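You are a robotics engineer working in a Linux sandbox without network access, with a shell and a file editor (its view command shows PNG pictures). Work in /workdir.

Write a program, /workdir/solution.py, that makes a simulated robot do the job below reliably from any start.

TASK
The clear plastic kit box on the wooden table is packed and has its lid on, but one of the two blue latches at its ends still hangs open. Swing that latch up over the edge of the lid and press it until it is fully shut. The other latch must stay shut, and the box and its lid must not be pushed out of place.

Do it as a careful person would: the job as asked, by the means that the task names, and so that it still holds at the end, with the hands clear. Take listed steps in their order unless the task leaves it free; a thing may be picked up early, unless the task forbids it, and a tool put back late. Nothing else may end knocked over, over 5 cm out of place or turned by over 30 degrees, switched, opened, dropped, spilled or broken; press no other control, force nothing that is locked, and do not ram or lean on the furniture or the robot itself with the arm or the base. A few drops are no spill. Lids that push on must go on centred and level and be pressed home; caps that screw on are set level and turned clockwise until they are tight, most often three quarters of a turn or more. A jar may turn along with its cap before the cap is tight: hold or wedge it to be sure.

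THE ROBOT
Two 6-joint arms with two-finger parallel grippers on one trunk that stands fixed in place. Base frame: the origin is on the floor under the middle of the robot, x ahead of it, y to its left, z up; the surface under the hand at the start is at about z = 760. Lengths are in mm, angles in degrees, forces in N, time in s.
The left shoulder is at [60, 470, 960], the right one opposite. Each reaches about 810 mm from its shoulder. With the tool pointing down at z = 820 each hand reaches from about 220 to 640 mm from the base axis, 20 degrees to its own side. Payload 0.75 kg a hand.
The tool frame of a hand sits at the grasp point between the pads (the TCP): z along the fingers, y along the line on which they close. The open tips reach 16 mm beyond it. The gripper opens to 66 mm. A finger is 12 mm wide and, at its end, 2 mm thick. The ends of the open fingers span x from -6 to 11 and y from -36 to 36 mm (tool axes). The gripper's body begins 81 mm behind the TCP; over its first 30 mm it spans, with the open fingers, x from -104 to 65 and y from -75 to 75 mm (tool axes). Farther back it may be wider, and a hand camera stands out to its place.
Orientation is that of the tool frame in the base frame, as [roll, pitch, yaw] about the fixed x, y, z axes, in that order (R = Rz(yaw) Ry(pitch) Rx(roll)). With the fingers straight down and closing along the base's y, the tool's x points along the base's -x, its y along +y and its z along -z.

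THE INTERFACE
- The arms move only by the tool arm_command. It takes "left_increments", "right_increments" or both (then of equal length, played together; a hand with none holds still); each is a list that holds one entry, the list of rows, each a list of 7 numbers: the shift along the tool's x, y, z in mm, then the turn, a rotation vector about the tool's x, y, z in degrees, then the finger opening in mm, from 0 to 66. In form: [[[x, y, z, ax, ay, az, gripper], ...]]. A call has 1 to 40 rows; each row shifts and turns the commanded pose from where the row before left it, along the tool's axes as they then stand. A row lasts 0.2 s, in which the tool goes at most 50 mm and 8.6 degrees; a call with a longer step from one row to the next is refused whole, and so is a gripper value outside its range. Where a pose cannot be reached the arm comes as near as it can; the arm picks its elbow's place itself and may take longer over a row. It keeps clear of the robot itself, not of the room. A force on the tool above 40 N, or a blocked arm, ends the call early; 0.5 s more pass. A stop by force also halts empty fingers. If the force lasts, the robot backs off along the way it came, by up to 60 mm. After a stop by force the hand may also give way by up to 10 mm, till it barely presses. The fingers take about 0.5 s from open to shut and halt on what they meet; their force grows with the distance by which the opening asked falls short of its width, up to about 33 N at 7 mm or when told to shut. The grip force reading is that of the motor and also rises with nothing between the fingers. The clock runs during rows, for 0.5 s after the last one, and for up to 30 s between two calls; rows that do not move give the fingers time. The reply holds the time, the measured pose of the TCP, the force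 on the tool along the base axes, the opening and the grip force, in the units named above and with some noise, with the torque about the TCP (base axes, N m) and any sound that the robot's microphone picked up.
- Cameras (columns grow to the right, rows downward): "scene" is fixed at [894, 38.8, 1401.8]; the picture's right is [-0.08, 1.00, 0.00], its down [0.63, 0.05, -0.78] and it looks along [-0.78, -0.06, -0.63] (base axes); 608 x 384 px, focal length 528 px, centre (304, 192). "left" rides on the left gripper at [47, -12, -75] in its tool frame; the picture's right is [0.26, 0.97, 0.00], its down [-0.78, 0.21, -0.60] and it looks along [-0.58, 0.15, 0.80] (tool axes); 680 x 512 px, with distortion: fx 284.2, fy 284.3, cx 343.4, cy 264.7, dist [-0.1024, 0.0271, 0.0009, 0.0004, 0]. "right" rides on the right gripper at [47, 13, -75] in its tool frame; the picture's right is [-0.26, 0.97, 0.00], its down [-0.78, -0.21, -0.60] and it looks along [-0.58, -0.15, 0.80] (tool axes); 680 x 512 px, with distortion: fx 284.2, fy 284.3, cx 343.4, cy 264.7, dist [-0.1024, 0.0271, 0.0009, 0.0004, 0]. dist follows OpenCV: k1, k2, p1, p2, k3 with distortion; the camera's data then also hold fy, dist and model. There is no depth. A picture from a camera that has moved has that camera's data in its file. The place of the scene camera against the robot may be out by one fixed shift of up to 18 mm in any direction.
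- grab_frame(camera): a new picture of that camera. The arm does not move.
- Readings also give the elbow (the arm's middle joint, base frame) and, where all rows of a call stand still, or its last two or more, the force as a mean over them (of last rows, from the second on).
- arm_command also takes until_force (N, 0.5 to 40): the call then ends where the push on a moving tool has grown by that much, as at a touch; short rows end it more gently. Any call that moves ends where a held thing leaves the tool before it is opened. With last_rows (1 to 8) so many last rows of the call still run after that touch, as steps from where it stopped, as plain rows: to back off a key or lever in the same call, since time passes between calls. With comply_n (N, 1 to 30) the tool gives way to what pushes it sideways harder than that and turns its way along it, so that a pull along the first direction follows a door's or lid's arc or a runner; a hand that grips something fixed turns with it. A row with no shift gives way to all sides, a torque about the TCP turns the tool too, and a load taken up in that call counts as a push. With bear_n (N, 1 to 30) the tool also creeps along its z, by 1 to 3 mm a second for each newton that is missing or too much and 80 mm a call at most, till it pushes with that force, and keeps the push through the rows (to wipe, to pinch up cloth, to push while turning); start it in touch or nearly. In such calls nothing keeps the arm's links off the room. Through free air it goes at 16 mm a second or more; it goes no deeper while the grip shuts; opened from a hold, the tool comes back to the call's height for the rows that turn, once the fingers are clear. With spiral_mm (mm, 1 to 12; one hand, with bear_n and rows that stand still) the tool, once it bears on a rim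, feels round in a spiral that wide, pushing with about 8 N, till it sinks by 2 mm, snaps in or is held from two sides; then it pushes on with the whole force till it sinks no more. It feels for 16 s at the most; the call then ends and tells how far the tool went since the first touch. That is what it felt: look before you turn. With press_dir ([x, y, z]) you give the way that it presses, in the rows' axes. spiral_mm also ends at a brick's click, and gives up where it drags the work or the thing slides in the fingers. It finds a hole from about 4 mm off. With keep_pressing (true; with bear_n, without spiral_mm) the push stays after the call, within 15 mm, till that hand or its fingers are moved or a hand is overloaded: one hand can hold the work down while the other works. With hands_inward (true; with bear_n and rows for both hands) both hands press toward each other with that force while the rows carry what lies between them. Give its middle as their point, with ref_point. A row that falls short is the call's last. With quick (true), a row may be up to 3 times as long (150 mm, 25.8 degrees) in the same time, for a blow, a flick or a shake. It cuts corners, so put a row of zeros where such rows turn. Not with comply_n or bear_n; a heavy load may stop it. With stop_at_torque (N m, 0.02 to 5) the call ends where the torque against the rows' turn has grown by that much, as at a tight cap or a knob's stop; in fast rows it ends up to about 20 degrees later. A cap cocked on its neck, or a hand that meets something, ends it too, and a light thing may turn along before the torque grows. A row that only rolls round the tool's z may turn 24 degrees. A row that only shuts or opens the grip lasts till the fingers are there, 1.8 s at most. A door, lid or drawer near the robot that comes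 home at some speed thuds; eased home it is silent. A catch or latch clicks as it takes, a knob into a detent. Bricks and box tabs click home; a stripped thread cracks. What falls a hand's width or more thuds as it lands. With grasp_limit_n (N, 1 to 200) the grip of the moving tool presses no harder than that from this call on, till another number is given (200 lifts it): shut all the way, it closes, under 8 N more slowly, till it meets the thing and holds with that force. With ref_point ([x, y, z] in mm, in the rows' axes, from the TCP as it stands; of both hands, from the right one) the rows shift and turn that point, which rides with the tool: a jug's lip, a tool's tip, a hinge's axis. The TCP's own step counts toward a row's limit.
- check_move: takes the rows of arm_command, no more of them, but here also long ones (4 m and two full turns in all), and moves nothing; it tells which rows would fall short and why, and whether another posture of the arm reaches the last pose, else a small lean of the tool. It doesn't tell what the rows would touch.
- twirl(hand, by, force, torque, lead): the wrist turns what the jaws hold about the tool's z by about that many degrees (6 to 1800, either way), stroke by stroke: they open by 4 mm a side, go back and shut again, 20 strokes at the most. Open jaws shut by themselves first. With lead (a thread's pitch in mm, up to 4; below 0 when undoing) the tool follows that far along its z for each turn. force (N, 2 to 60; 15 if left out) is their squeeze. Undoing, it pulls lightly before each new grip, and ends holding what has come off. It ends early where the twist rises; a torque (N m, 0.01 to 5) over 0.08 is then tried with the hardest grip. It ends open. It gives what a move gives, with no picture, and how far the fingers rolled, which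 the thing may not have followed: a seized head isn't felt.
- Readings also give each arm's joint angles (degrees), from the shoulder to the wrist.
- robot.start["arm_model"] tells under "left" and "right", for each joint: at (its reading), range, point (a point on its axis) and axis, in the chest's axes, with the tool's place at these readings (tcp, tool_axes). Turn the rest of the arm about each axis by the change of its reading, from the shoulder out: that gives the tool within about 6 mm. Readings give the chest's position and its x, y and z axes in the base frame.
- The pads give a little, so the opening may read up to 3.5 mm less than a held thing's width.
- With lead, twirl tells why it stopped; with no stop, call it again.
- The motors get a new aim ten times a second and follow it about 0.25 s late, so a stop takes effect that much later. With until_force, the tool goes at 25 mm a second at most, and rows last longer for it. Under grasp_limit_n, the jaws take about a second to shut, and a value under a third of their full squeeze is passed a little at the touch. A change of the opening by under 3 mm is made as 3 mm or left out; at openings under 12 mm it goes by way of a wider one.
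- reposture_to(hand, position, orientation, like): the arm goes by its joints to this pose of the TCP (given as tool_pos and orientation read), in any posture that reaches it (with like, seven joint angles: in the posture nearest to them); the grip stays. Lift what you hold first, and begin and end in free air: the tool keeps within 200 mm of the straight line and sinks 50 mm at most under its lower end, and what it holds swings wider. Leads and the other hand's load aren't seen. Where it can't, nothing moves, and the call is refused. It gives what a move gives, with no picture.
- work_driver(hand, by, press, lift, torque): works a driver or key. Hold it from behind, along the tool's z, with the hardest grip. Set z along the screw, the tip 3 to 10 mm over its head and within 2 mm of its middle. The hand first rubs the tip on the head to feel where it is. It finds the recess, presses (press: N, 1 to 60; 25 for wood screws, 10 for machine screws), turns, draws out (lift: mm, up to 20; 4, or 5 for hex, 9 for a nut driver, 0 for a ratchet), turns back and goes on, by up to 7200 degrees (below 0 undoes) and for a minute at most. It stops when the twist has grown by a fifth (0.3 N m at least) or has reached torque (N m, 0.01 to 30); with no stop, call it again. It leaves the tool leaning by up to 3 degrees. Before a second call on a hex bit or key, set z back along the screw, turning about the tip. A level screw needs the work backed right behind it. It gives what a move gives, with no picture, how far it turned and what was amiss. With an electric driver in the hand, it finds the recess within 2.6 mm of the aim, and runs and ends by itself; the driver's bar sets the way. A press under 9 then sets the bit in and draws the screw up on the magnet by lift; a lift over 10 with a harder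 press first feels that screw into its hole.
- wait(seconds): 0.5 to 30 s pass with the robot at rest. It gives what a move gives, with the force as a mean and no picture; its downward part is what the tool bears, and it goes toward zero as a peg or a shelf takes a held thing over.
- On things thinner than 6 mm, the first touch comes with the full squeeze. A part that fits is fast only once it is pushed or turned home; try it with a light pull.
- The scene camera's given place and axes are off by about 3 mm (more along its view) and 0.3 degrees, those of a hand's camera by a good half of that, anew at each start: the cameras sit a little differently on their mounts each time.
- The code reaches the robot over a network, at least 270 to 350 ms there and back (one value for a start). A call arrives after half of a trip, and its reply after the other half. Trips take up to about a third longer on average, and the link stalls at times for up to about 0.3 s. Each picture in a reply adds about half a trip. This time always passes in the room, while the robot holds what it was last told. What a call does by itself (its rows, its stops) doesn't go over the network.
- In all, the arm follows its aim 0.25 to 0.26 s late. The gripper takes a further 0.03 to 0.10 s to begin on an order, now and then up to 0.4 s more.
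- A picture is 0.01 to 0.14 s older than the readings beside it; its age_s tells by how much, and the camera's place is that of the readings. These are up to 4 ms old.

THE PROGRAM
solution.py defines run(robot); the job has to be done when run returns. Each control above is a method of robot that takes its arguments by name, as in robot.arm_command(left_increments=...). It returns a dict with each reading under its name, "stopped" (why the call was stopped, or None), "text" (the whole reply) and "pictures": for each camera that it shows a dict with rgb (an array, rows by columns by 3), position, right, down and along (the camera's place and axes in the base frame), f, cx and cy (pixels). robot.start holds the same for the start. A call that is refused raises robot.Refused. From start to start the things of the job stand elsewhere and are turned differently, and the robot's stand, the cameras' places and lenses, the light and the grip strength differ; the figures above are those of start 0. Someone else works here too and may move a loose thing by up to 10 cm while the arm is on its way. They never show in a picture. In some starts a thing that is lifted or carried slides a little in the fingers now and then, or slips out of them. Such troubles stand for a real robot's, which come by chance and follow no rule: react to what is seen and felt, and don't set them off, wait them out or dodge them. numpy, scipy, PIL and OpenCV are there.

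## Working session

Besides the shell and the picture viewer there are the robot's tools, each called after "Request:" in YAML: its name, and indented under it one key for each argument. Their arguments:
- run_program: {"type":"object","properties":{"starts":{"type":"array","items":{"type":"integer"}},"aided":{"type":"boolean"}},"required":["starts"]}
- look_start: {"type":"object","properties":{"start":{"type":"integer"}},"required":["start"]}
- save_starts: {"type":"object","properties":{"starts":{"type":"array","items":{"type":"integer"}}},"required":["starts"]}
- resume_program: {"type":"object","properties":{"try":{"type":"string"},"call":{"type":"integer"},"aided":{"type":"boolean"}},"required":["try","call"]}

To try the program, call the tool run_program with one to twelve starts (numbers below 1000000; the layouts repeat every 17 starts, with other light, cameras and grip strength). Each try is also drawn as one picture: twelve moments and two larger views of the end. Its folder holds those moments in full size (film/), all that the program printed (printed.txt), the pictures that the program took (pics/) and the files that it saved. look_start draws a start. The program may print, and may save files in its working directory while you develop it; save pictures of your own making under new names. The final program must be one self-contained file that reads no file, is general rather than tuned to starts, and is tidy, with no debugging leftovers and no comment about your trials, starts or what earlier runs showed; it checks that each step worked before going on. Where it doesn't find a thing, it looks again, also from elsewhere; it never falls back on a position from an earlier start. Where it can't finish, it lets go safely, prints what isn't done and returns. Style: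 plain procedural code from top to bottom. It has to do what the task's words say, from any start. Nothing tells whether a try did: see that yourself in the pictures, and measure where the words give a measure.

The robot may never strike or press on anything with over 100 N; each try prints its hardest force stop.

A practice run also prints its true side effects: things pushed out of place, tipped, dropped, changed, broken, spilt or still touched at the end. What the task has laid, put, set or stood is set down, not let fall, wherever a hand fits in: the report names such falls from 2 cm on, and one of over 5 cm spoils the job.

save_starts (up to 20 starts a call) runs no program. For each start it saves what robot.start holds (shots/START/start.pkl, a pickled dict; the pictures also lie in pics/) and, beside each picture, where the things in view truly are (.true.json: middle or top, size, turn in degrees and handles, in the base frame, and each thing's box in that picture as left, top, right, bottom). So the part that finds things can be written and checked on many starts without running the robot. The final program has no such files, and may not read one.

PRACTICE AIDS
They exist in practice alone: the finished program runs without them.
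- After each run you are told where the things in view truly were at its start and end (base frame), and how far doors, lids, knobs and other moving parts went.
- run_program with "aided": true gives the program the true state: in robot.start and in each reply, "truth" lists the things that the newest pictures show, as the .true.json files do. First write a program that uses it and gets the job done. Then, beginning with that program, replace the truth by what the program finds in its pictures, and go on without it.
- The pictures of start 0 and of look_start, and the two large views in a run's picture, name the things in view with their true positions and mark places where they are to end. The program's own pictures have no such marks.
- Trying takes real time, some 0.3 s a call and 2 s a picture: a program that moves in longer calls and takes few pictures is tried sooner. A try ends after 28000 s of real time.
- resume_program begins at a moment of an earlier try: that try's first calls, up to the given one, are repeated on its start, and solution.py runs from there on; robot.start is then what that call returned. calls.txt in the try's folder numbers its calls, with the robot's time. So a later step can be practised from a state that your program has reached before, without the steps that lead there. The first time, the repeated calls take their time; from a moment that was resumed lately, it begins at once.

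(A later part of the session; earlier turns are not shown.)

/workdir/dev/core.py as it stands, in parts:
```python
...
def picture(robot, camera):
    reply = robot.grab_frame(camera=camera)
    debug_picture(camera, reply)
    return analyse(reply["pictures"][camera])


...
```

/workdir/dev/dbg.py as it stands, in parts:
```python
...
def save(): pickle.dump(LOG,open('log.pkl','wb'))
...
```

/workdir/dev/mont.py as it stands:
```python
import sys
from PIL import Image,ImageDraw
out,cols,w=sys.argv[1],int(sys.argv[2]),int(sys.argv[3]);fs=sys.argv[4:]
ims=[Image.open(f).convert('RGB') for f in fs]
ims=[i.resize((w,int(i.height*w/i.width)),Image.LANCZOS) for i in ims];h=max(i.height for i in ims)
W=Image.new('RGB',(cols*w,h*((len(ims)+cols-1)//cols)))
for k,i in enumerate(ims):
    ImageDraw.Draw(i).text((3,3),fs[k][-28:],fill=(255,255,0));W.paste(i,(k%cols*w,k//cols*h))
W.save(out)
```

View /tmp/sc.png

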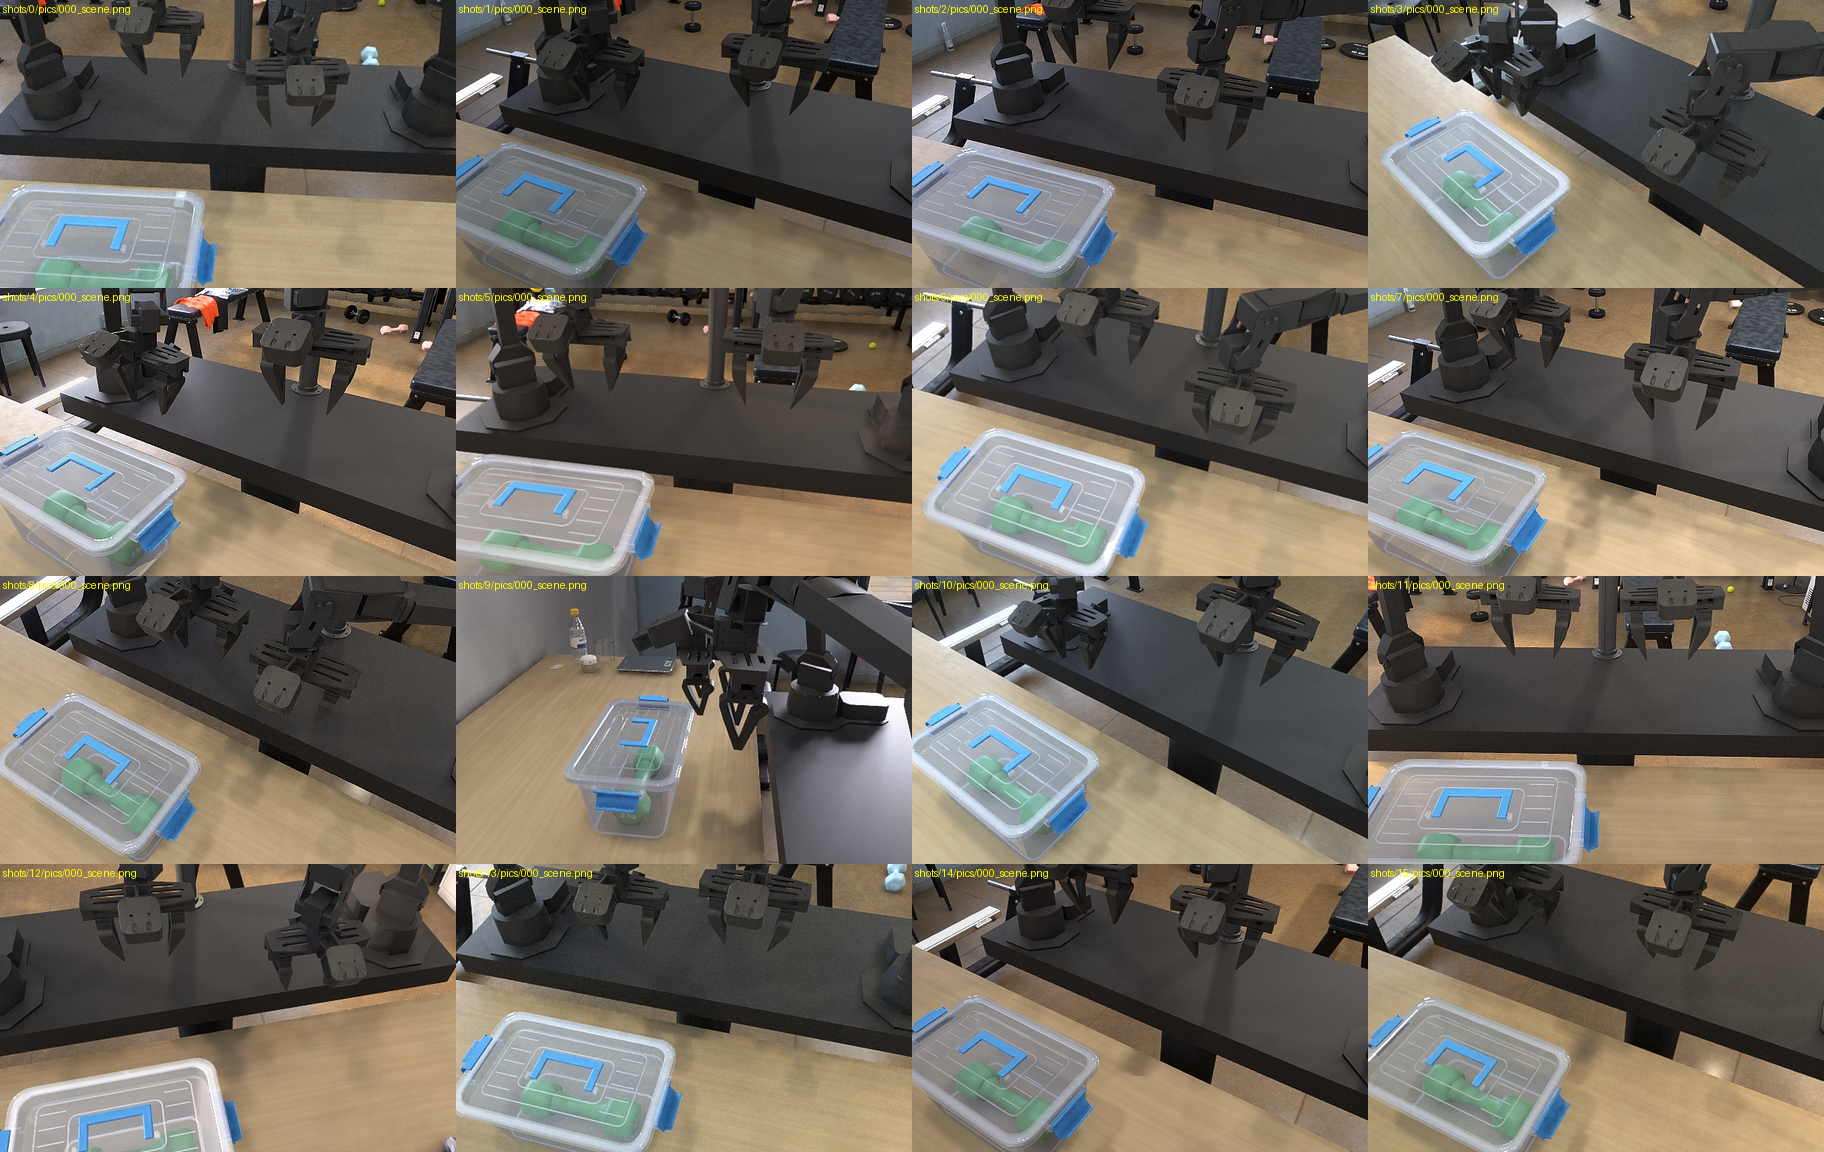

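```bash
cd /workdir && python3 dev/mont.py /tmp/h.png 4 480 runs/006_start4/pics/{000_left,000_right,004_right,006_right,011_left,016_left,021_left,025_left,042_right,065_left,074_left,078_left}.png; cat dev/f5.py | head -60
```

```text
import sys,pickle,json; sys.path.insert(0,'dev')
import core; from core import *
from fitlib import draw
from PIL import Image
from scipy.optimize import least_squares
from scipy.sparse import lil_matrix
np.set_printoptions(linewidth=200,suppress=True,precision=1)
s=dict(r=2.8,w=37.8,o0=4.5,o1=6.5,u0=0,u1=29.5,hw=34,ho=-9.4,hu0=26.9,hu1=30.2,tw=21.3,to=14.5,tu0=25,tu1=29.6,tilt=0,gu0=26.4,gu1=31.4,gl=54,gb=11.5,ga0=-31,ga1=-17,ga2=23,dil=0)
CUR=dict(s)
def lp(angle):
    s=CUR;ring=np.radians(np.arange(0,360,30))
    pin=np.array([[x,s['r']*np.cos(a),s['r']*np.sin(a)] for x in(-42,42) for a in ring])
    tab=block((-s['tw'],s['tw']),(s['o0'],s['to']),(s['tu0'],s['tu1']));tab[:,2]-=(s['to']-tab[:,1])*s['tilt']*.05
    P=[pin,block((-s['w'],s['w']),(s['o0'],s['o1']),(s['u0'],s['u1'])),block((-s['hw'],s['hw']),(s['ho'],s['o1']),(s['hu0'],s['hu1'])),tab]
    R=turn([-angle,0,0]);return [p@R.T for p in P]
def lid(side):
    s=CUR;y=-166;z=(s['gu0'],s['gu1']);L=s['gl'];b=s['gb']
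    return [block((s['ga0'],s['ga1']),(y-L,y+L),z),block((s['ga0'],s['ga2']),(y-L,y-L+b),z),block((s['ga0'],s['ga2']),(y+L-b,y+L),z)]+[p*[1,-1,1]-[0,332,0] for p in lp(0)[1:]]
core.latch_parts=lp;core.lid_parts=lid
V=[]
for k in (3,6,8,9,10,13):
    d=pickle.load(open(f'shots/{k}/start.pkl','rb'))
    t=[t for t in json.load(open(f'shots/{k}/pics/000_scene.true.json'))['things'] if 'left latch' in t['name']][0]
    pic=analyse(d['pictures']['scene']);V.append(dict(pic=pic,box=fit(pic,dict(pin=np.array(t['pivot']),axes=np.eye(3),angle=148,side=1),15,.3,.01,True),whole=True,sig=.2))
def add(run,sel):
    L=pickle.load(open(f'runs/{run}/log.pkl','rb'));last=None
    for l in L:
        if l[0]=='pic' and l[1]!='start': last=l
        if l[0]=='box' and l[1] in sel:
            pic=analyse(last[2]['pictures'][last[1]]);t=[t for t in last[2]['truth'] if 'left latch' in t['name']]
            b=l[2]
            if l[1]=='R': b=far_end(b)
            b=dict(b,angle=t[0]['now'] if t else 148);whole=l[1] in('a','b','b2','R','back')
            V.append(dict(pic=pic,box=fit(pic,b,5,1,.01,whole),whole=whole,sig=3 if whole else .7,tag=run[:3]+l[1]))
add('005_start4',['a','b','b2','b3','e','2,-27','10,-20','15,-8','16,0','16,8','15,19','back'])
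add('006_start4',['R','back','a'])
def rob(r,sc): return np.sign(r)*np.sqrt(np.log1p((r/sc)**2))
keys=list(s);s0=dict(s)
for rep in range(2):
  for v in V:
    P=trusted_edge(v['pic'],v['box']);v['pts']=P[np.abs(misfit(v['pic'],v['box'],P,v['whole']))<5][::2]
  def full(z):
    CUR.update(zip(keys,z[:len(keys)]));out=[]
    for i,v in enumerate(V):
        x=z[len(keys)+6*i:][:6];out.append(rob(misfit(v['pic'],nudged(v['box'],np.r_[x,0]),v['pts'],v['whole'])-CUR['dil'],.7));out.append(x[3:]/v['sig'])
    out.append((z[:len(keys)]-[s0[k] for k in keys])*.7)
    return np.concatenate(out)
  z=np.r_[[CUR[k] for k in keys],np.zeros(6*len(V))]
  J=lil_matrix((len(full(z)),len(z)));J[:,:len(keys)]=1;o=0
  for i,v in enumerate(V): n=len(v['pts'])+3;J[o:o+n,len(keys)+6*i:len(keys)+6*i+6]=1;o+=n
  z=least_squares(full,z,jac_sparsity=J,max_nfev=40,x_scale='jac').x;full(z)
  print({k:round(float(a),1) for k,a in CUR.items()})
  for i,v in enumerate(V): v['box']=nudged(v['box'],np.r_[z[len(keys)+6*i:][:6],0])
T=[]
for i,v in enumerate(V):
    b=v['box'];pic=v['pic'];print(i,v.get('tag'),b['pin'],turn_vector(b['axes']),b['angle'],np.median(np.abs(misfit(pic,b,v['pts'],v['whole']))).round(2))
    if i in(10,12,14,15,17,20,21,22):
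        cp=[(p@b['axes'].T+b['pin']-pic['position'])@pic['axes'] for p in core.model(b,True)];im=draw(pic['rgb'],cp,pic);c=cp[7 if v['tag'][-1]=='R' else 1].mean(0);u=pixels(pic,[c[:2]/c[2]])[0]*4;h=70*284*4/c[2]*.85
        T.append(np.array(Image.fromarray(im).crop((int(u[0]-h),int(u[1]-h),int(u[0]+h),int(u[1]+h))).resize((450,450),Image.LANCZOS)))
Image.fromarray(np.vstack([np.hstack(T[:4]),np.hstack(T[4:])])).save('pics/z.png')
```

View /tmp/h.png

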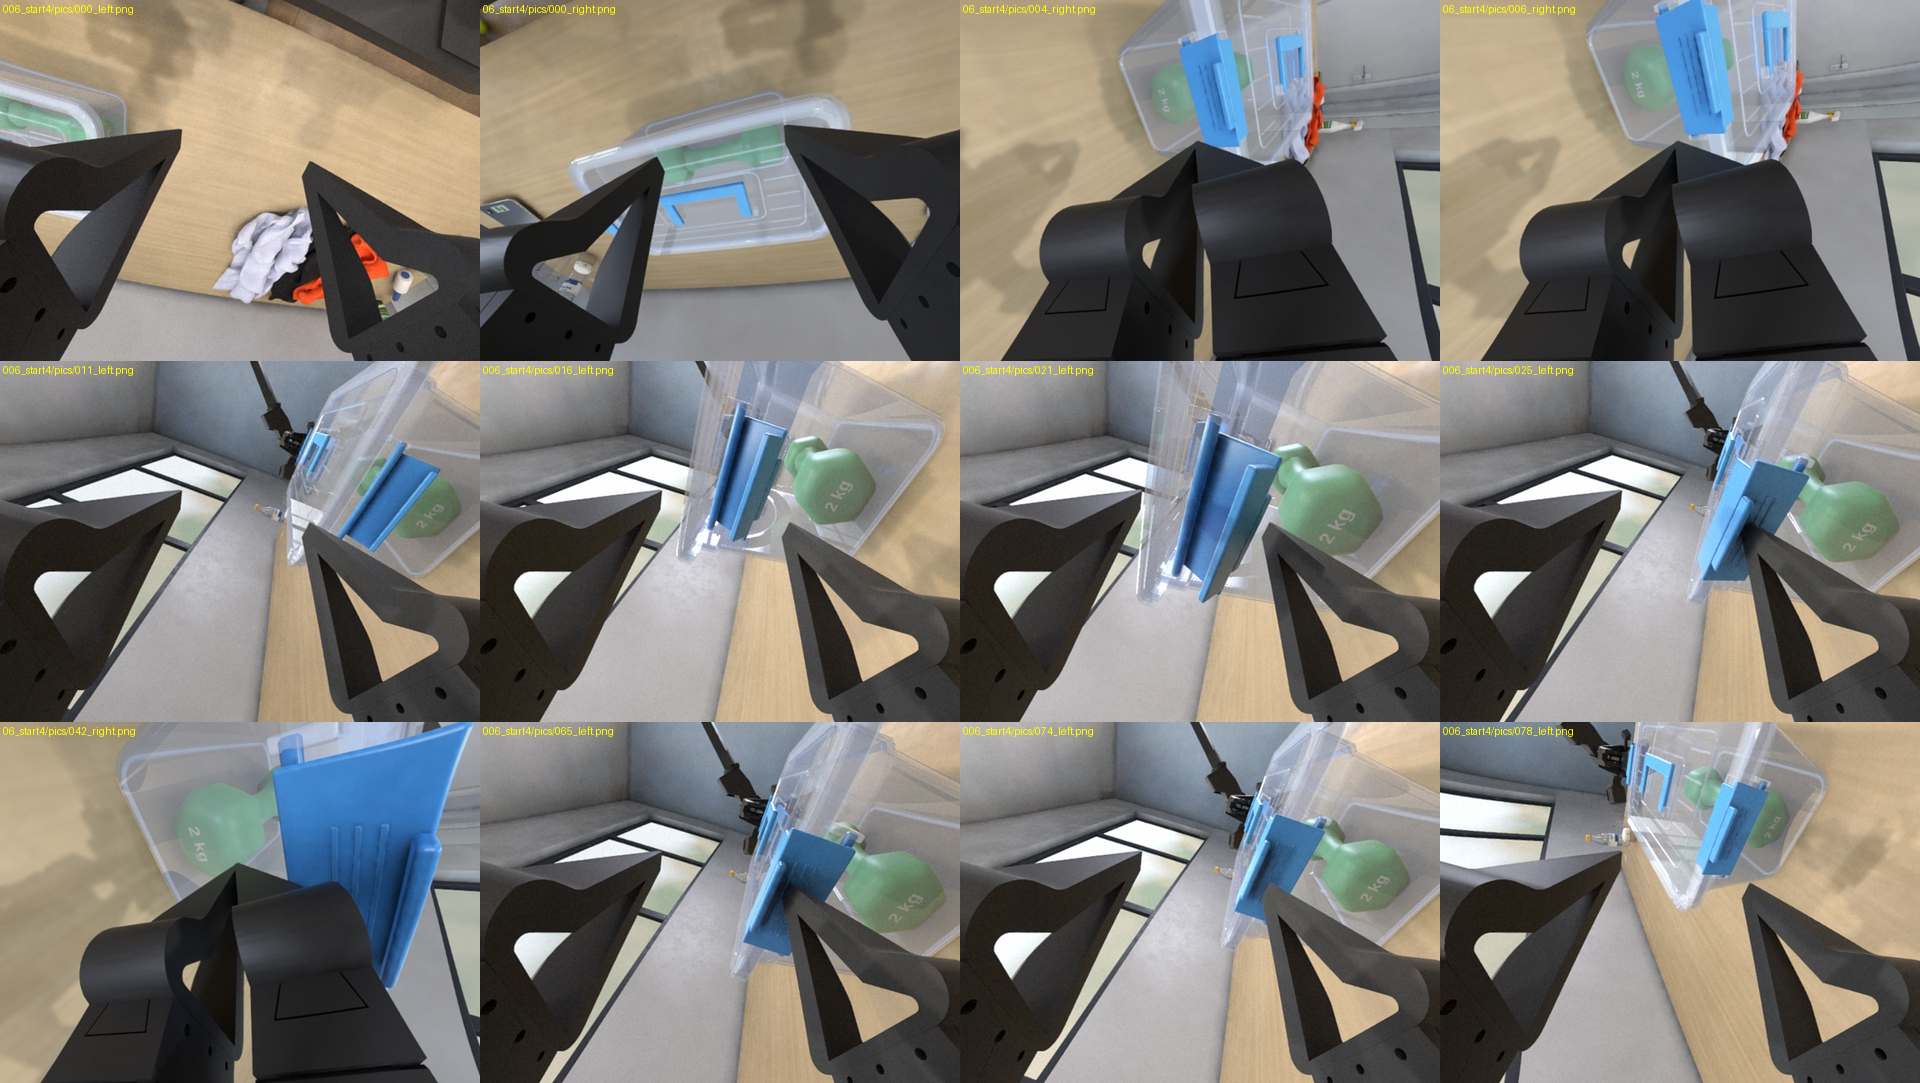

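```bash
cd /workdir && cat > dev/main.py <<'EOF'
"""Shut the open latch of the kit box.

The blue latches and carry handle are found by laying a model of them on the pictures. One hand
braces the box at its shut end; a fingertip of the other swings the latch up and presses it home.
"""
from itertools import permutations, product

import cv2
import numpy as np
from scipy.optimize import least_squares
from scipy.spatial.transform import Rotation

# An "end" of the box has its origin in the middle of that end's latch pin, x along the pin,
# y outward and z up. It also holds the angle of its latch (0 is shut), the angle of the other
# latch, and the side toward which the carry handle lies. Units are mm, degrees and N.
PIN_TO_PIN = 332.0
PIN_HEIGHT = 898.0
HANGING = 148.0
AT_CATCH = 25.0
SHUT = 10.0

# Places of the fingertip in that frame, and tilts of the hand (downward is positive).
HOVER = (25.0, 60.0, 95.0)
HOVER_TILT = 45.0
WORK_TILT = -12.0
BRACE_TILT = 15.0
BRACE_LEVEL = -45.0
CLEAR = 45.0
SWING = np.array([(-5, -40), (-5, -32), (-2, -29), (2, -27), (6, -24), (10, -20), (13, -15), (15, -8),
                  (16, 0), (16, 8), (16, 15), (15, 19)], float)
PRESS_LEVEL = 21.0
MOST_FORCE = 30

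# The six moving joints: how far a command has to lead each of them (downward, upward) before
# it follows, and their stiffness in N m per degree.
JOINTS = [0, 1, 3, 4, 5, 6]
SLACK = np.array([[-0.27, -1.8, -0.48, -0.2, -0.07, -0.68], [0.07, 0.45, 0.48, 0.2, 0.37, -0.12]])
STIFFNESS = np.array([2.8, 3.0, 2.8, 1.5, 1.5, 1.5])

LOOKOUTS = [(300.0, 140.0, 1100.0), (380.0, 320.0, 1100.0), (260.0, 230.0, 1130.0)]
ATTEMPTS = 5


class Trouble(Exception):
    """A step did not work out."""


# ---------------------------------------------------------------- the model
def turn(vector):
    return Rotation.from_rotvec(vector, degrees=True).as_matrix()


def turn_vector(matrix):
    return Rotation.from_matrix(matrix).as_rotvec(degrees=True)


def block(xs, ys, zs):
    return np.array(list(product(xs, ys, zs)), float)


def latch_parts(angle):
    """Pin, plate, hook and thumb tab of a latch, each as the corners of a convex body."""
    ring = np.radians(np.arange(0, 360, 30))
    pin = np.array([[x, 2.9 * np.cos(a), 2.9 * np.sin(a)] for x in (-42, 42) for a in ring])
    parts = [pin, block((-37.7, 37.7), (5.1, 7.1), (-1.8, 29.8)), block((-33.4, 33.4), (-9.4, 7.1), (26.9, 30.1)),
             block((-21, 21), (5.1, 14.3), (24.8, 29.6))]
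    swing = turn([-angle, 0, 0])
    return [part @ swing.T for part in parts]


def handle_parts(side):
    """The bar and the two arms of the carry handle."""
    parts = [block((-31.2, -16.4), (-54.3, 54.3), (26.5, 31.7)), block((-31.2, 23.3), (-54.3, -41.7), (26.5, 31.7)),
             block((-31.2, 23.3), (41.7, 54.3), (26.5, 31.7))]
    return [part * [side, 1, 1] - [0, PIN_TO_PIN / 2, 0] for part in parts]


def blue_parts(end, whole):
    """This end's latch; if whole, also the handle and the other latch."""
    if not whole:
        return latch_parts(end["angle"])
    other = [part * [1, -1, 1] - [0, PIN_TO_PIN, 0] for part in latch_parts(end["other"])[1:]]
    return latch_parts(end["angle"]) + handle_parts(end["side"]) + other


def other_end(end):
    return dict(pin=end["pin"] - PIN_TO_PIN * end["axes"][:, 1], axes=end["axes"] @ turn([0, 0, 180]),
                angle=end["other"], other=end["angle"], side=-end["side"])


def nudged(end, change):
    """The end after a shift, a turn and a swing of its latch."""
    return dict(end, pin=end["pin"] + end["axes"] @ change[:3], axes=end["axes"] @ turn(change[3:6]),
                angle=end["angle"] + change[6])


# ---------------------------------------------------------------- seeing
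def lens(pic):
    matrix = np.array([[pic["f"], 0, pic["cx"]], [0, pic.get("fy", pic["f"]), pic["cy"]], [0, 0, 1.0]])
    return matrix, np.array(pic.get("dist", np.zeros(5)), float)


def analyse(pic):
    """Add to a picture its blueness, the area the dark robot hides, and the outlines of its blue patches."""
    smooth = cv2.GaussianBlur(pic["rgb"].astype(np.float32), (0, 0), 0.8)
    cool = 0.3 * smooth[..., 1] + 0.7 * smooth[..., 2]
    blue = (cool - smooth[..., 0]) / (cool + smooth[..., 0] + 20)
    bright = smooth.max(2)
    dark = ((bright < 90) & (blue < 0.1)) | (bright < 50)
    blue[dark] = 0
    hidden = cv2.morphologyEx(dark.astype(np.uint8), cv2.MORPH_OPEN, np.ones((5, 5), np.uint8))
    hidden = cv2.dilate(hidden, np.ones((9, 9), np.uint8)) > 0
    hidden[:3] = hidden[-3:] = hidden[:, :3] = hidden[:, -3:] = True

    fine = cv2.resize(blue, None, fx=3, fy=3, interpolation=cv2.INTER_LINEAR)
    contours = cv2.findContours((fine > 0.2).astype(np.uint8), cv2.RETR_EXTERNAL, cv2.CHAIN_APPROX_NONE)[0]
    patches, edge = [], [np.zeros((0, 2))]
    for contour in sorted(contours, key=cv2.contourArea, reverse=True):
        if len(contour) > 60:
            points = contour[::4]
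            outline = cv2.undistortPoints((points + 0.5) / 3 - 0.5, *lens(pic))[:, 0]
            patches.append(outline)
            edge.append(outline[~hidden[points[:, 0, 1] // 3, points[:, 0, 0] // 3]])
    axes = Rotation.from_matrix(np.c_[pic["right"], pic["down"], pic["along"]]).as_matrix()
    return dict(pic, blue=blue, hidden=hidden, patches=patches, edge=np.concatenate(edge), axes=axes,
                position=np.array(pic["position"], float))


def take_picture(robot, camera):
    return analyse(robot.grab_frame(camera=camera)["pictures"][camera])


def flatten(pic, end, points):
    """Where points of the model fall on the plane one unit in front of the camera."""
    seen = (points @ end["axes"].T + end["pin"] - pic["position"]) @ pic["axes"]
    return seen[:, :2] / np.maximum(seen[:, 2:], 5.0)


def hull(flat):
    return flat[cv2.convexHull((flat * 1000).astype(np.float32), returnPoints=False)[:, 0]]


def outside(pic, end, points, part):
    """How many pixels the picture points lie outside a part of the model (below 0: inside)."""
    corners = hull(flatten(pic, end, part))
    sides = np.roll(corners, -1, 0) - corners
    normals = np.c_[sides[:, 1], -sides[:, 0]] / (np.linalg.norm(sides, axis=1)[:, None] + 1e-12)
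    return (points @ normals.T - (corners * normals).sum(1)).max(1) * pic["f"]


def misfit(pic, end, points, whole):
    """How far outline points lie from the model's outline; blur draws the blue in by a little."""
    return np.min([outside(pic, end, points, part) for part in blue_parts(end, whole)], 0) + 0.6


def trusted_edge(pic, end):
    """Outline points, less those at the pin's brackets and at a face that mirrors the table."""
    points = pic["edge"]
    for xs in ((38.5, 44), (-44, -38.5)):
        points = points[outside(pic, end, points, block(xs, (-4, 4), (-4, 4))) > 0]
    swing = turn([-end["angle"], 0, 0])
    face = block((-38, 38), (-9.4, 14.3), (30.1,)) @ swing.T
    view = (pic["position"] - end["pin"]) @ end["axes"] - face.mean(0)
    if end["angle"] > 90 and view @ swing[:, 2] > -0.05 * np.linalg.norm(view):
        points = points[outside(pic, end, points, face) > 2.5]
    return points


def fit(pic, end, mm, degrees, swing, whole, reaches=(30, 15, 8, 4)):
    """Lay the model on the blue outline; mm, degrees and swing tell how unsure the guess is."""
    spread = np.array([mm] * 3 + [degrees] * 3 + [swing], float)
    change = np.zeros(7)
    for reach in reaches:
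        points = trusted_edge(pic, nudged(end, change)) if reach < 20 else pic["edge"]
        points = points[np.abs(misfit(pic, nudged(end, change), points, whole)) < reach]
        if len(points) < 20:
            break
        for _ in range(6):
            errors = misfit(pic, nudged(end, change), points, whole)
            slopes = np.array([misfit(pic, nudged(end, change + step), points, whole) - errors
                               for step in 0.05 * np.eye(7)]).T / 0.05
            weights = 0.1 / ((reach / 5) ** 2 + errors ** 2)
            step = -np.linalg.solve(slopes.T @ (weights[:, None] * slopes) + np.diag(spread ** -2),
                                    slopes.T @ (weights * errors) + change / spread ** 2)
            change += step
            if np.abs(step).max() < 0.05:
                break
    return nudged(end, change)


def overlap(pic, end, parts):
    """How well those parts agree with the blue in the picture, from 0 to 1."""
    mask = np.zeros(pic["blue"].shape, np.uint8)
    for part in parts:
        corners = hull(flatten(pic, end, part))
        if np.abs(corners).max() < 2.5:
            rim = np.linspace(corners, np.roll(corners, -1, 0), 4, endpoint=False, axis=1).reshape(-1, 2)
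            rim = cv2.projectPoints(np.c_[rim, np.ones(len(rim))], np.zeros(3), np.zeros(3), *lens(pic))[0]
            cv2.fillPoly(mask, [np.round(rim * 8).astype(np.int32)], 1, shift=3)
    near = (cv2.dilate(mask, np.ones((11, 11), np.uint8)) > 0) & ~pic["hidden"]
    mask, blue = (mask > 0) & near, (pic["blue"] > 0.18) & near
    return (mask & blue).sum() / max((mask | blue).sum(), 60)


def at_lid_level(pic, patch):
    """Where the line of sight through a patch meets the level of the lid."""
    ray = pic["axes"] @ np.r_[patch.mean(0), 1]
    return pic["position"] + ray * (PIN_HEIGHT + 15 - pic["position"][2]) / min(ray[2], -0.01)


def rough_fit(pic, end, latch, handle, degrees):
    """Match the extents of two patches with those of the latch and the handle; gives the cost and the end."""
    ring = np.radians(np.arange(0, 360, 30))
    ways = np.array([np.cos(ring), np.sin(ring)]) * pic["f"]
    seen = np.concatenate([(patch @ ways).max(0) for patch in (latch, handle)])
    spread = np.array([200, 200, 20, degrees, degrees, 30, 30])

    def errors(change):
        moved = nudged(end, change)
        bodies = latch_parts(moved["angle"]), handle_parts(end["side"])
        extents = np.concatenate([(flatten(pic, moved, np.concatenate(parts)) @ ways).max(0) for parts in bodies])
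        return np.r_[(extents - seen) / 3, change / spread]

    result = least_squares(errors, np.zeros(7), loss="soft_l1", x_scale=spread, max_nfev=25, ftol=1e-3)
    return result.cost, nudged(end, result.x)


def search(pic, degrees, outward=None):
    """Find an end of the box, trying each pair of blue patches as a latch and the handle.

    degrees tells how far the camera may be tilted from its reading; outward picks one of the two ends.
    """
    guesses = []
    for latch, handle in permutations(pic["patches"][:7], 2):
        pin, middle = at_lid_level(pic, latch), at_lid_level(pic, handle)
        way = pin - middle
        if not 80 < np.linalg.norm(way) < 400 or np.linalg.norm(middle[:2]) > 1100:
            continue
        if outward is not None and way @ outward < 0.5 * np.linalg.norm(way):
            continue
        axes = turn([0, 0, np.degrees(np.arctan2(-way[0], way[1]))])
        for side, angle in product((1, -1), (0.0, HANGING / 2, HANGING)):
            end = dict(pin=pin - [0, 0, 15], axes=axes, angle=angle, other=0.0, side=side)
            guesses.append(rough_fit(pic, end, latch, handle, degrees))
    best, best_score = None, 0.0
    for _, end in sorted(guesses, key=lambda guess: guess[0])[:4]:
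        end = fit(pic, end, 15, degrees, 15, True, (12, 6, 4))
        scores = overlap(pic, end, latch_parts(end["angle"])), overlap(pic, end, handle_parts(end["side"]))
        level = abs(end["pin"][2] - PIN_HEIGHT) < 70 and end["axes"][2, 2] > 0.96
        if level and min(scores) > 0.55 and -15 < end["angle"] < 175 and sum(scores) > best_score:
            best, best_score = end, sum(scores)
    return best


def look(arm, mm, degrees, swing, whole):
    """Bring the hand's idea of its end of the box up to date with a new picture."""
    pic = take_picture(arm["robot"], arm["hand"])
    end = fit(pic, arm["end"], mm, degrees, swing, whole)
    moved = np.linalg.norm(end["pin"] - arm["end"]["pin"])
    if overlap(pic, end, latch_parts(end["angle"])) < 0.65 or moved > 4 * mm:
        raise Trouble("the latch is not where the %s hand expects it" % arm["hand"])
    arm["end"] = end


# ---------------------------------------------------------------- moving
def new_arm(robot, hand, readings):
    arm = dict(robot=robot, hand=hand, sign=1 if hand == "left" else -1, readings=readings, grip=66.0,
               slack=SLACK.copy(), rising=np.ones(6, int), end=None, tilt=HOVER_TILT)
    arm["command"] = arm["goal"] = measured(arm)
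    return arm


def measured(arm):
    """The tool's pose as it was last read."""
    axes = Rotation.from_euler("xyz", arm["readings"][arm["hand"] + "_orientation"], degrees=True).as_matrix()
    return np.array(arm["readings"][arm["hand"] + "_tool_pos"], float), axes


def kinematics(arm, joints):
    """Tool position, tool axes and Jacobian (per degree) at the given joint angles."""
    chain = arm["robot"].start["arm_model"][arm["hand"]]
    rotation, shift, hinges = np.eye(3), np.array(arm["readings"]["chest position"], float), []
    for angle, i in zip(joints, JOINTS):
        axis, point = np.array(chain["axis"][i]), np.array(chain["point"][i])
        hinges.append((rotation @ axis, rotation @ point + shift))
        swing = turn(axis / np.linalg.norm(axis) * (angle - chain["at"][i]))
        shift = shift + rotation @ (point - swing @ point)
        rotation = rotation @ swing
    position = rotation @ chain["tcp"] + shift
    jacobian = np.array([np.r_[np.radians(np.cross(axis, position - point)), axis] for axis, point in hinges]).T
    return position, rotation @ Rotation.from_matrix(np.transpose(chain["tool_axes"])).as_matrix(), jacobian


def joints_for(arm, pose, joints=None):
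    """Joint angles for a tool pose, near the given ones or else near the present ones."""
    if joints is None:
        joints = np.array(arm["readings"][arm["hand"] + "_joint angles"])[JOINTS]
    for _ in range(8):
        position, axes, jacobian = kinematics(arm, joints)
        error = np.r_[pose[0] - position, turn_vector(pose[1] @ axes.T)]
        joints = joints + np.linalg.solve(jacobian.T @ jacobian + 1e-3 * np.eye(6), jacobian.T @ error)
    return joints


def between(start, stop, mm, degrees):
    """Poses on the straight way from start to stop, in steps no longer than mm and degrees."""
    shift, twist = stop[0] - start[0], turn_vector(start[1].T @ stop[1])
    count = int(max(1, np.ceil(np.linalg.norm(shift) / mm), np.ceil(np.linalg.norm(twist) / degrees)))
    return [(start[0] + shift * k / count, start[1] @ turn(twist * k / count)) for k in range(1, count + 1)]


def send(arm, poses):
    """Command these poses one after the other; gives the text of the replies."""
    rows, command, text = [], arm["command"], ""
    for pose in poses:
        for position, axes in between(command, pose, 45, 8):
            shift, twist = command[1].T @ (position - command[0]), turn_vector(command[1].T @ axes)
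            rows.append([*shift.tolist(), *twist.tolist(), arm["grip"]])
            command = position, axes
    for first in range(0, len(rows), 40):
        reply = arm["robot"].arm_command(**{arm["hand"] + "_increments": [rows[first:first + 40]]})
        arm["readings"].update(reply)
        text += reply["text"]
        if reply["stopped"] or "short" in reply["text"]:
            arm["command"] = arm["goal"] = measured(arm)
            raise Trouble("the %s arm did not get there: %s" % (arm["hand"], reply["stopped"] or "out of reach"))
    arm["command"] = command
    return text


def led(arm, pose, joints, lead):
    """The pose that has to be commanded so that the joints are led by so many degrees."""
    offset = kinematics(arm, joints)[2] @ lead
    return pose[0] + offset[:3], turn(offset[3:]) @ pose[1]


def follow(arm, waypoints, mm):
    """Go on from the last goal through tool poses, leading each joint by as much as friction holds it back."""
    joints, commands = joints_for(arm, arm["goal"]), []
    for waypoint in waypoints:
        for pose in between(arm["goal"], waypoint, mm, 6):
            before, joints = joints, joints_for(arm, pose, joints)
            arm["rising"] = np.where(np.abs(joints - before) > 0.02, joints > before, arm["rising"]).astype(int)
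            commands.append(led(arm, pose, joints, arm["slack"][arm["rising"], range(6)]))
        arm["goal"] = waypoint
    return send(arm, commands + commands[-1:])


def go(arm, pose, mm=25.0, within=5.0):
    """Move to a pose through free air, learning the joints' slack from the error that is left."""
    for _ in range(5):
        arm["goal"] = measured(arm)
        follow(arm, [pose], mm)
        error = joints_for(arm, pose) - joints_for(arm, measured(arm))
        arm["slack"][arm["rising"], range(6)] += np.clip(0.7 * error, -0.4, 0.4)
        miss = np.linalg.norm(pose[0] - measured(arm)[0])
        if miss < within:
            return
        mm = min(mm, 5.0)
    if miss > within + 4:
        raise Trouble("the %s hand stays %.0f mm off its goal" % (arm["hand"], miss))


def tip_offset(arm):
    """The end of the lower finger's pad, in the tool frame."""
    return np.array([0, arm["sign"] * arm["grip"] / 2, 16.0])


def tool_pose(arm, across, out, up):
    """The tool pose that faces the box's end, fingers one over the other, with the lower tip at that place.

    across counts toward the hand's camera.
    """
    end, tilt = arm["end"], np.radians(arm["tilt"])
    x, z = np.array([-arm["sign"], 0, 0]), np.array([0, -np.cos(tilt), -np.sin(tilt)])
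    axes = end["axes"] @ np.c_[x, np.cross(z, x), z]
    return end["pin"] + end["axes"] @ (across * x + [0, out, up]) - axes @ tip_offset(arm), axes


def tip_place(arm):
    """How far out from the pin, and how far over it, the lower fingertip is."""
    position, axes = measured(arm)
    return ((position + axes @ tip_offset(arm) - arm["end"]["pin"]) @ arm["end"]["axes"])[1:]


def push(arm, pose, force):
    """Let the fingertip rest at a pose and push toward the box with about that force."""
    joints = joints_for(arm, pose)
    jacobian = kinematics(arm, joints)[2]
    force = -force * arm["end"]["axes"][:, 1]
    torque = np.degrees(jacobian[:3].T @ force) + jacobian[3:].T @ np.cross(pose[1] @ tip_offset(arm), force)
    return send(arm, [led(arm, pose, joints, arm["slack"].mean(0) + torque / 1000 / STIFFNESS)] * 2)


# ---------------------------------------------------------------- the steps
def find_box(robot, arms):
    """Search with all cameras, from further lookouts if need be, and give each hand the end on its side."""
    for lookout in [None] + LOOKOUTS:
        if lookout:
            for arm in arms[::-1]:
                arm["end"] = None
                go(arm, (np.multiply(lookout, [1, arm["sign"], 1]), turn([0, 180, 0])), within=15)
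        for camera, degrees in (("scene", 0.5), ("right", 4), ("left", 4)):
            end = search(take_picture(robot, camera), degrees)
            if end:
                yaw = np.degrees(np.arctan2(-end["axes"][0, 1], end["axes"][1, 1]))
                end.update(pin=np.r_[end["pin"][:2], PIN_HEIGHT], axes=turn([0, 0, yaw]))
                for arm in arms:
                    arm["end"] = end if arm["sign"] * end["axes"][1, 1] > 0 else other_end(end)
                arms.sort(key=lambda arm: -abs(arm["end"]["pin"][1]))
                return
    raise Trouble("the box is not to be seen")


def survey(arm):
    """From above its end of the box, find that end and its latch's angle as this hand sees them."""
    arm["tilt"], arm["grip"] = HOVER_TILT, 66.0
    for across in (0, 45, -35):
        go(arm, tool_pose(arm, HOVER[0] + across, *HOVER[1:]), within=10)
        end = search(take_picture(arm["robot"], arm["hand"]), 4, arm["end"]["axes"][:, 1])
        if end:
            arm["end"] = end
            return
    raise Trouble("the %s hand does not see its end of the box" % arm["hand"])


def brace(arm):
    """Set the shut fingers against the box's wall, under the shut latch."""
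    arm["tilt"] = BRACE_TILT
    go(arm, tool_pose(arm, 0, 70, 40))
    look(arm, 8, 2, 3, True)
    arm["grip"] = 0.0
    go(arm, tool_pose(arm, 0, CLEAR + 15, 40), within=10)
    go(arm, tool_pose(arm, 0, CLEAR, BRACE_LEVEL), within=3)
    go(arm, tool_pose(arm, 0, 0, BRACE_LEVEL), 5, within=1.5)
    for out in range(-4, -30, -2):
        follow(arm, [tool_pose(arm, 0, out, BRACE_LEVEL)], 2)
        if tip_place(arm)[0] - out > 2.5:
            if out > -8:
                raise Trouble("the bracing hand met something before the box's wall")
            return
    raise Trouble("the bracing hand did not meet the box's wall")


def swing_up(arm):
    """Put the lower fingertip under the latch and lift it round until it lies against its catch."""
    arm["tilt"] = WORK_TILT
    go(arm, tool_pose(arm, -10, 70, 50))
    look(arm, 8, 2, 3, True)
    level = max(latch_parts(arm["end"]["angle"])[3][:, 2].min() - 7.5, SWING[0, 1])
    level = min(level, 8.0)
    go(arm, tool_pose(arm, 0, CLEAR, level), within=2)
    look(arm, 5, 0.3, 1, False)
    entry = np.interp(level, SWING[:, 1], SWING[:, 0])
    go(arm, tool_pose(arm, 0, entry, level), 5, within=1.5)
    look(arm, 3, 0.3, 1, False)
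    follow(arm, [tool_pose(arm, 0, out, up) for out, up in SWING if up > level], 2)
    arm["end"]["angle"] = AT_CATCH
    look(arm, 3, 0.3, 10, False)
    if arm["end"]["angle"] > AT_CATCH + 20:
        raise Trouble("the latch did not come up to the lid")


def press_home(worker, bracer):
    """Press under the latch's tab with growing force, against the other hand, until the latch clicks."""
    rest, start = measured(bracer), tip_place(worker)[0]
    for force in range(4, MOST_FORCE + 1, 2):
        heard = push(bracer, rest, max(force - 4, 3))
        heard += push(worker, tool_pose(worker, 0, tip_place(worker)[0], PRESS_LEVEL), force)
        if "click" in heard or start - tip_place(worker)[0] > 14:
            break
    for share in (0.5, 0.25, 0):
        push(worker, measured(worker), share * force)
        push(bracer, rest, share * force)


def withdraw(arm):
    """Take a hand that is beside the box straight out from it, and then up."""
    if arm["end"] is None or tip_place(arm)[1] > HOVER[2] - 30:
        return
    out, up = tip_place(arm)
    go(arm, tool_pose(arm, 0, max(out, CLEAR + 15), up - 3), 10, within=10)
    go(arm, tool_pose(arm, 0, max(out, CLEAR + 15), HOVER[2]), within=15)


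def run(robot):
    readings = dict(robot.start)
    arms = [new_arm(robot, hand, readings) for hand in ("left", "right")]
    lost = True
    for attempt in range(ATTEMPTS + 1):
        try:
            if lost:
                find_box(robot, arms)
            for arm in arms:
                survey(arm)
            bracer, worker = sorted(arms, key=lambda arm: arm["end"]["angle"])
            if worker["end"]["angle"] < SHUT:
                print("Done: both latches are shut and the hands are clear.")
                return
            if attempt == ATTEMPTS:
                break
            brace(bracer)
            swing_up(worker)
            press_home(worker, bracer)
            lost = False
        except (Trouble, robot.Refused) as trouble:
            print("Trouble:", trouble)
            lost = True
        for arm in arms[::-1]:
            try:
                withdraw(arm)
            except (Trouble, robot.Refused) as trouble:
                print("Trouble:", trouble)
    print("Not done: the latch was not seen to be shut.")
EOF
cat > dev/t_search.py <<'EOF'
import sys,pickle,json,time,glob; sys.path.insert(0,'dev')
from main import *
np.set_printoptions(linewidth=200,suppress=True,precision=1)
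cams=sys.argv[1].split(',')
for s in map(int,sys.argv[2:]):
    d=pickle.load(open(f'shots/{s}/start.pkl','rb'))
    t=[t for t in json.load(open(f'shots/{s}/pics/000_scene.true.json'))['things'] if 'left latch' in t['name']][0]
    for c in cams:
        t0=time.time();pic=analyse(d['pictures'][c]);e=search(pic,.5 if c=='scene' else 4)
        if e is None: print(s,c,'NONE',len(pic['patches']),'%.1fs'%(time.time()-t0));continue
        sc=overlap(pic,e,latch_parts(e['angle'])),overlap(pic,e,handle_parts(e['side']))
        if e['axes'][1,1]<0: e=other_end(e)
        print(s,c,'err',e['pin']-t['pivot'],turn_vector(e['axes']),'ang %.0f other %.0f side %d'%(e['angle'],e['other'],e['side']),'ov %.2f %.2f'%sc,len(pic['patches']),'%.1fs'%(time.time()-t0))
EOF
python3 dev/t_search.py scene,right,left $(seq 0 16)
```

```text
0 scene err [15.5  1.2 -1.9] [ 0.1 -0.1  0.2] ang 151 other 0 side 1 ov 0.78 0.90 2 0.6s
0 right NONE 4 1.1s
0 left NONE 1 0.0s
1 scene err [-8.   0.  -6.1] [ 0.2 -0.1  0. ] ang 149 other 0 side 1 ov 0.93 0.90 3 0.9s
1 right err [7.1 5.2 1.5] [ 0.8 -0.8 -1.9] ang 0 other -14 side 1 ov 0.99 0.90 2 0.5s
1 left NONE 1 0.0s
2 scene err [-13.1   4.   -5.8] [ 0.1 -0.1  0. ] ang 153 other 0 side 1 ov 0.91 0.86 3 0.9s
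2 right NONE 3 1.1s
2 left NONE 0 0.0s
3 scene err [-6.4  6.4 -0.3] [ 0.2 -0.1  0.1] ang 148 other 0 side 1 ov 0.94 0.88 3 0.9s
3 right NONE 3 0.8s
3 left NONE 2 0.0s
4 scene err [ -4.5 -15.1 -14. ] [ 0.2 -0.1  0.5] ang 147 other 0 side 1 ov 0.90 0.64 3 1.0s
4 right NONE 3 1.1s
4 left NONE 1 0.0s
5 scene err [-0.1 -8.7 -2.8] [-0.3 -0.3  0.3] ang 150 other 0 side 1 ov 0.80 0.82 2 0.6s
5 right err [6.  2.4 5.4] [-1.8 -1.3 -0.6] ang 0 other -11 side 1 ov 0.98 0.90 2 0.6s
5 left NONE 1 0.0s
6 scene err [-9.3 13.6 -1.1] [ 0.2 -0.1  0. ] ang 152 other 0 side 1 ov 0.81 0.88 3 1.0s
6 right NONE 1 0.0s
6 left NONE 0 0.0s
7 scene err [ -0.  -10.   -2.5] [-0.  -0.1  0. ] ang 150 other 0 side 1 ov 0.93 0.86 3 0.9s
7 right NONE 3 0.6s
7 left NONE 1 0.0s
8 scene err [ 6.3 -1.7 -2.7] [-0.  -0.  -0.4] ang 151 other 0 side 1 ov 0.93 0.92 3 0.9s
8 right NONE 3 1.2s
8 left NONE 4 0.7s
9 scene err [ -1.1 -12.9 -11.5] [-0.1  0.   0.7] ang 116 other 0 side 1 ov 0.92 0.82 4 0.9s
9 right NONE 2 0.7s
9 left NONE 1 0.0s
10 scene err [-4.8 -2.6 -1.5] [ 0.1 -0.1 -0.2] ang 141 other 0 side 1 ov 0.94 0.90 3 0.9s
10 right NONE 2 0.6s
10 left NONE 1 0.0s
11 scene err [-3.6  7.9 -4.9] [ 0.1 -0.2  0.3] ang 149 other 0 side 1 ov 0.66 0.87 3 1.1s
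11 right NONE 2 0.0s
11 left NONE 3 0.6s
12 scene NONE 3 0.9s
12 right NONE 4 1.2s
12 left NONE 0 0.0s
13 scene err [-8.7  0.4  5.3] [ 0.1 -0.  -0.3] ang 156 other 0 side 1 ov 0.80 0.88 3 0.9s
13 right NONE 1 0.0s
13 left NONE 2 0.0s
14 scene err [13.6 -6.5 -5.9] [-0.  -0.1  0.2] ang 146 other 0 side 1 ov 0.93 0.88 3 0.9s
14 right NONE 3 0.5s
14 left NONE 2 0.5s
15 scene err [ 7.6 10.7 -1.9] [ 0.3 -0.1  0.1] ang 153 other 0 side 1 ov 0.87 0.87 3 0.9s
15 right err [ 8.4 18.  12.9] [ 0.4 -2.1 -0.4] ang 0 other -6 side 1 ov 0.58 0.89 2 0.5s
15 left NONE 3 0.8s
16 scene err [ 7.2 -3.8  1.4] [-0.  -0.1  0.1] ang 150 other 0 side 1 ov 0.73 0.84 3 0.9s
16 right NONE 3 0.5s
16 left NONE 2 0.5s
```

Request:
save_starts:
  starts: [17,18,19,20,21,22,23,24,25,26,27,28,29,30,31,32,33,34,35,36]

```text
shots/17: start.pkl, pics/000_scene.true.json, pics/000_right.true.json, pics/000_left.true.json
shots/18: start.pkl, pics/000_scene.true.json, pics/000_right.true.json, pics/000_left.true.json
shots/19: start.pkl, pics/000_scene.true.json, pics/000_right.true.json, pics/000_left.true.json
shots/20: start.pkl, pics/000_scene.true.json, pics/000_right.true.json, pics/000_left.true.json
shots/21: start.pkl, pics/000_scene.true.json, pics/000_right.true.json, pics/000_left.true.json
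shots/22: start.pkl, pics/000_scene.true.json, pics/000_right.true.json, pics/000_left.true.json
shots/23: start.pkl, pics/000_scene.true.json, pics/000_right.true.json, pics/000_left.true.json
shots/24: start.pkl, pics/000_scene.true.json, pics/000_right.true.json, pics/000_left.true.json
shots/25: start.pkl, pics/000_scene.true.json, pics/000_right.true.json, pics/000_left.true.json
shots/26: start.pkl, pics/000_scene.true.json, pics/000_right.true.json, pics/000_left.true.json
shots/27: start.pkl, pics/000_scene.true.json, pics/000_right.true.json, pics/000_left.true.json
shots/28: start.pkl, pics/000_scene.true.json, pics/000_right.true.json, pics/000_left.true.json
shots/29: start.pkl, pics/000_scene.true.json, pics/000_right.true.json, pics/000_left.true.json
shots/30: start.pkl, pics/000_scene.true.json, pics/000_right.true.json, pics/000_left.true.json
shots/31: start.pkl, pics/000_scene.true.json, pics/000_right.true.json, pics/000_left.true.json
shots/32: start.pkl, pics/000_scene.true.json, pics/000_right.true.json, pics/000_left.true.json
shots/33: start.pkl, pics/000_scene.true.json, pics/000_right.true.json, pics/000_left.true.json
shots/34: start.pkl, pics/000_scene.true.json, pics/000_right.true.json, pics/000_left.true.json
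shots/35: start.pkl, pics/000_scene.true.json, pics/000_right.true.json, pics/000_left.true.json
shots/36: start.pkl, pics/000_scene.true.json, pics/000_right.true.json, pics/000_left.true.json
```

```bash
cd /workdir && python3 dev/t_search.py scene $(seq 17 36); cat > dev/t_mask.py <<'EOF'
import sys,pickle; sys.path.insert(0,'dev')
from main import *
from PIL import Image
T=[]
for s in map(int,sys.argv[1:]):
    d=pickle.load(open(f'shots/{s}/start.pkl','rb'));pic=analyse(d['pictures']['scene'])
    import json
    t=[t for t in json.load(open(f'shots/{s}/pics/000_scene.true.json'))['things'] if 'left latch' in t['name']][0]
    l,tp,r,b=t['box'];cx,cy=int((l+r)/2),int((tp+b)/2)
    P=lambda a:cv2.resize(np.pad(a,((50,50),(50,50),(0,0)))[cy:cy+100,cx:cx+100],None,fx=3,fy=3,interpolation=cv2.INTER_NEAREST)
    bl=cv2.applyColorMap(np.clip((pic['blue']+.1)/.7*255,0,255).astype(np.uint8),cv2.COLORMAP_JET)[...,::-1].copy()
    m=np.dstack([pic['blue']>.2,pic['blue']>.1,pic['hidden']]).astype(np.uint8)*255
    T.append(np.vstack([P(pic['rgb']),P(bl),P(m)]))
Image.fromarray(np.hstack(T)).save('/tmp/m.png')
EOF
python3 dev/t_mask.py 12 11 16 9 0 29
```

```text
17 scene err [ 8.9 -5.7 -1.5] [ 0.   0.1 -0.2] ang 150 other 0 side 1 ov 0.94 0.95 4 1.0s
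18 scene err [-13.6   6.9  -4.8] [-0.1 -0.1  0.1] ang 147 other 0 side 1 ov 0.67 0.91 3 1.1s
19 scene err [-0.6  9.9 -5.3] [-0.  -0.2 -0.3] ang 148 other 0 side 1 ov 0.75 0.88 3 1.1s
20 scene err [-2.8 12.7  1.2] [ 0.1 -0.2  0.4] ang 152 other 0 side 1 ov 0.80 0.85 3 1.1s
21 scene err [-2.8  9.  -3.5] [-0.  -0.   0.3] ang 149 other 0 side 1 ov 0.68 0.89 3 1.1s
22 scene err [-8.7 -5.4 -2.8] [ 0.  -0.2  0.3] ang 147 other 0 side 1 ov 0.94 0.84 3 1.1s
23 scene err [11.9 -1.5  0.7] [ 0.1 -0.  -0.1] ang 151 other 0 side 1 ov 0.92 0.91 3 1.1s
24 scene err [ -7.  -14.6  -7.9] [-0.2 -0.3  0. ] ang 143 other 0 side 1 ov 0.69 0.79 2 0.6s
25 scene err [ -1.4 -17.8  -8.2] [-0.2 -0.  -0.2] ang 109 other 0 side 1 ov 0.89 0.90 3 1.0s
26 scene err [ 1.7 10.1 -7.4] [ 0.2 -0.1  0.1] ang 148 other 0 side 1 ov 0.96 0.93 3 0.9s
27 scene err [11.9  6.9 -2.2] [0.2 0.  0.3] ang 152 other 0 side 1 ov 0.90 0.93 3 1.1s
28 scene err [-3.1 -3.7  7.8] [0.2 0.  0. ] ang 154 other 0 side 1 ov 0.85 0.92 3 1.1s
29 scene err [-8.2  8.5 -2.6] [ 0.3 -0.  -0.2] ang 148 other 0 side 1 ov 0.56 0.89 4 1.2s
30 scene err [-6.2 -4.4 -7.4] [-0.1 -0.1  0.3] ang 138 other 0 side 1 ov 0.92 0.76 3 1.0s
31 scene err [ -3.7 -13.3  -5.1] [-0.2 -0.2  0.5] ang 150 other 0 side 1 ov 0.80 0.75 2 0.6s
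32 scene err [ 6.  -8.2  5. ] [ 0.1 -0.   0.4] ang 156 other 0 side 1 ov 0.86 0.88 2 0.6s
33 scene err [11.9  0.2 -3.5] [-0.1  0.   0.1] ang 154 other 0 side 1 ov 0.97 0.85 4 1.2s
34 scene err [-7.1 -3.1 -1.3] [-0.  -0.1 -0.1] ang 148 other 0 side 1 ov 0.93 0.88 3 1.0s
35 scene err [-3.8 -5.1  2.1] [0.1 0.  0.4] ang 157 other 0 side 1 ov 0.87 0.91 3 1.1s
36 scene err [ 5.9 -5.   1.8] [ 0.4 -0.   0.1] ang 152 other 0 side 1 ov 0.59 0.91 3 1.2s
```

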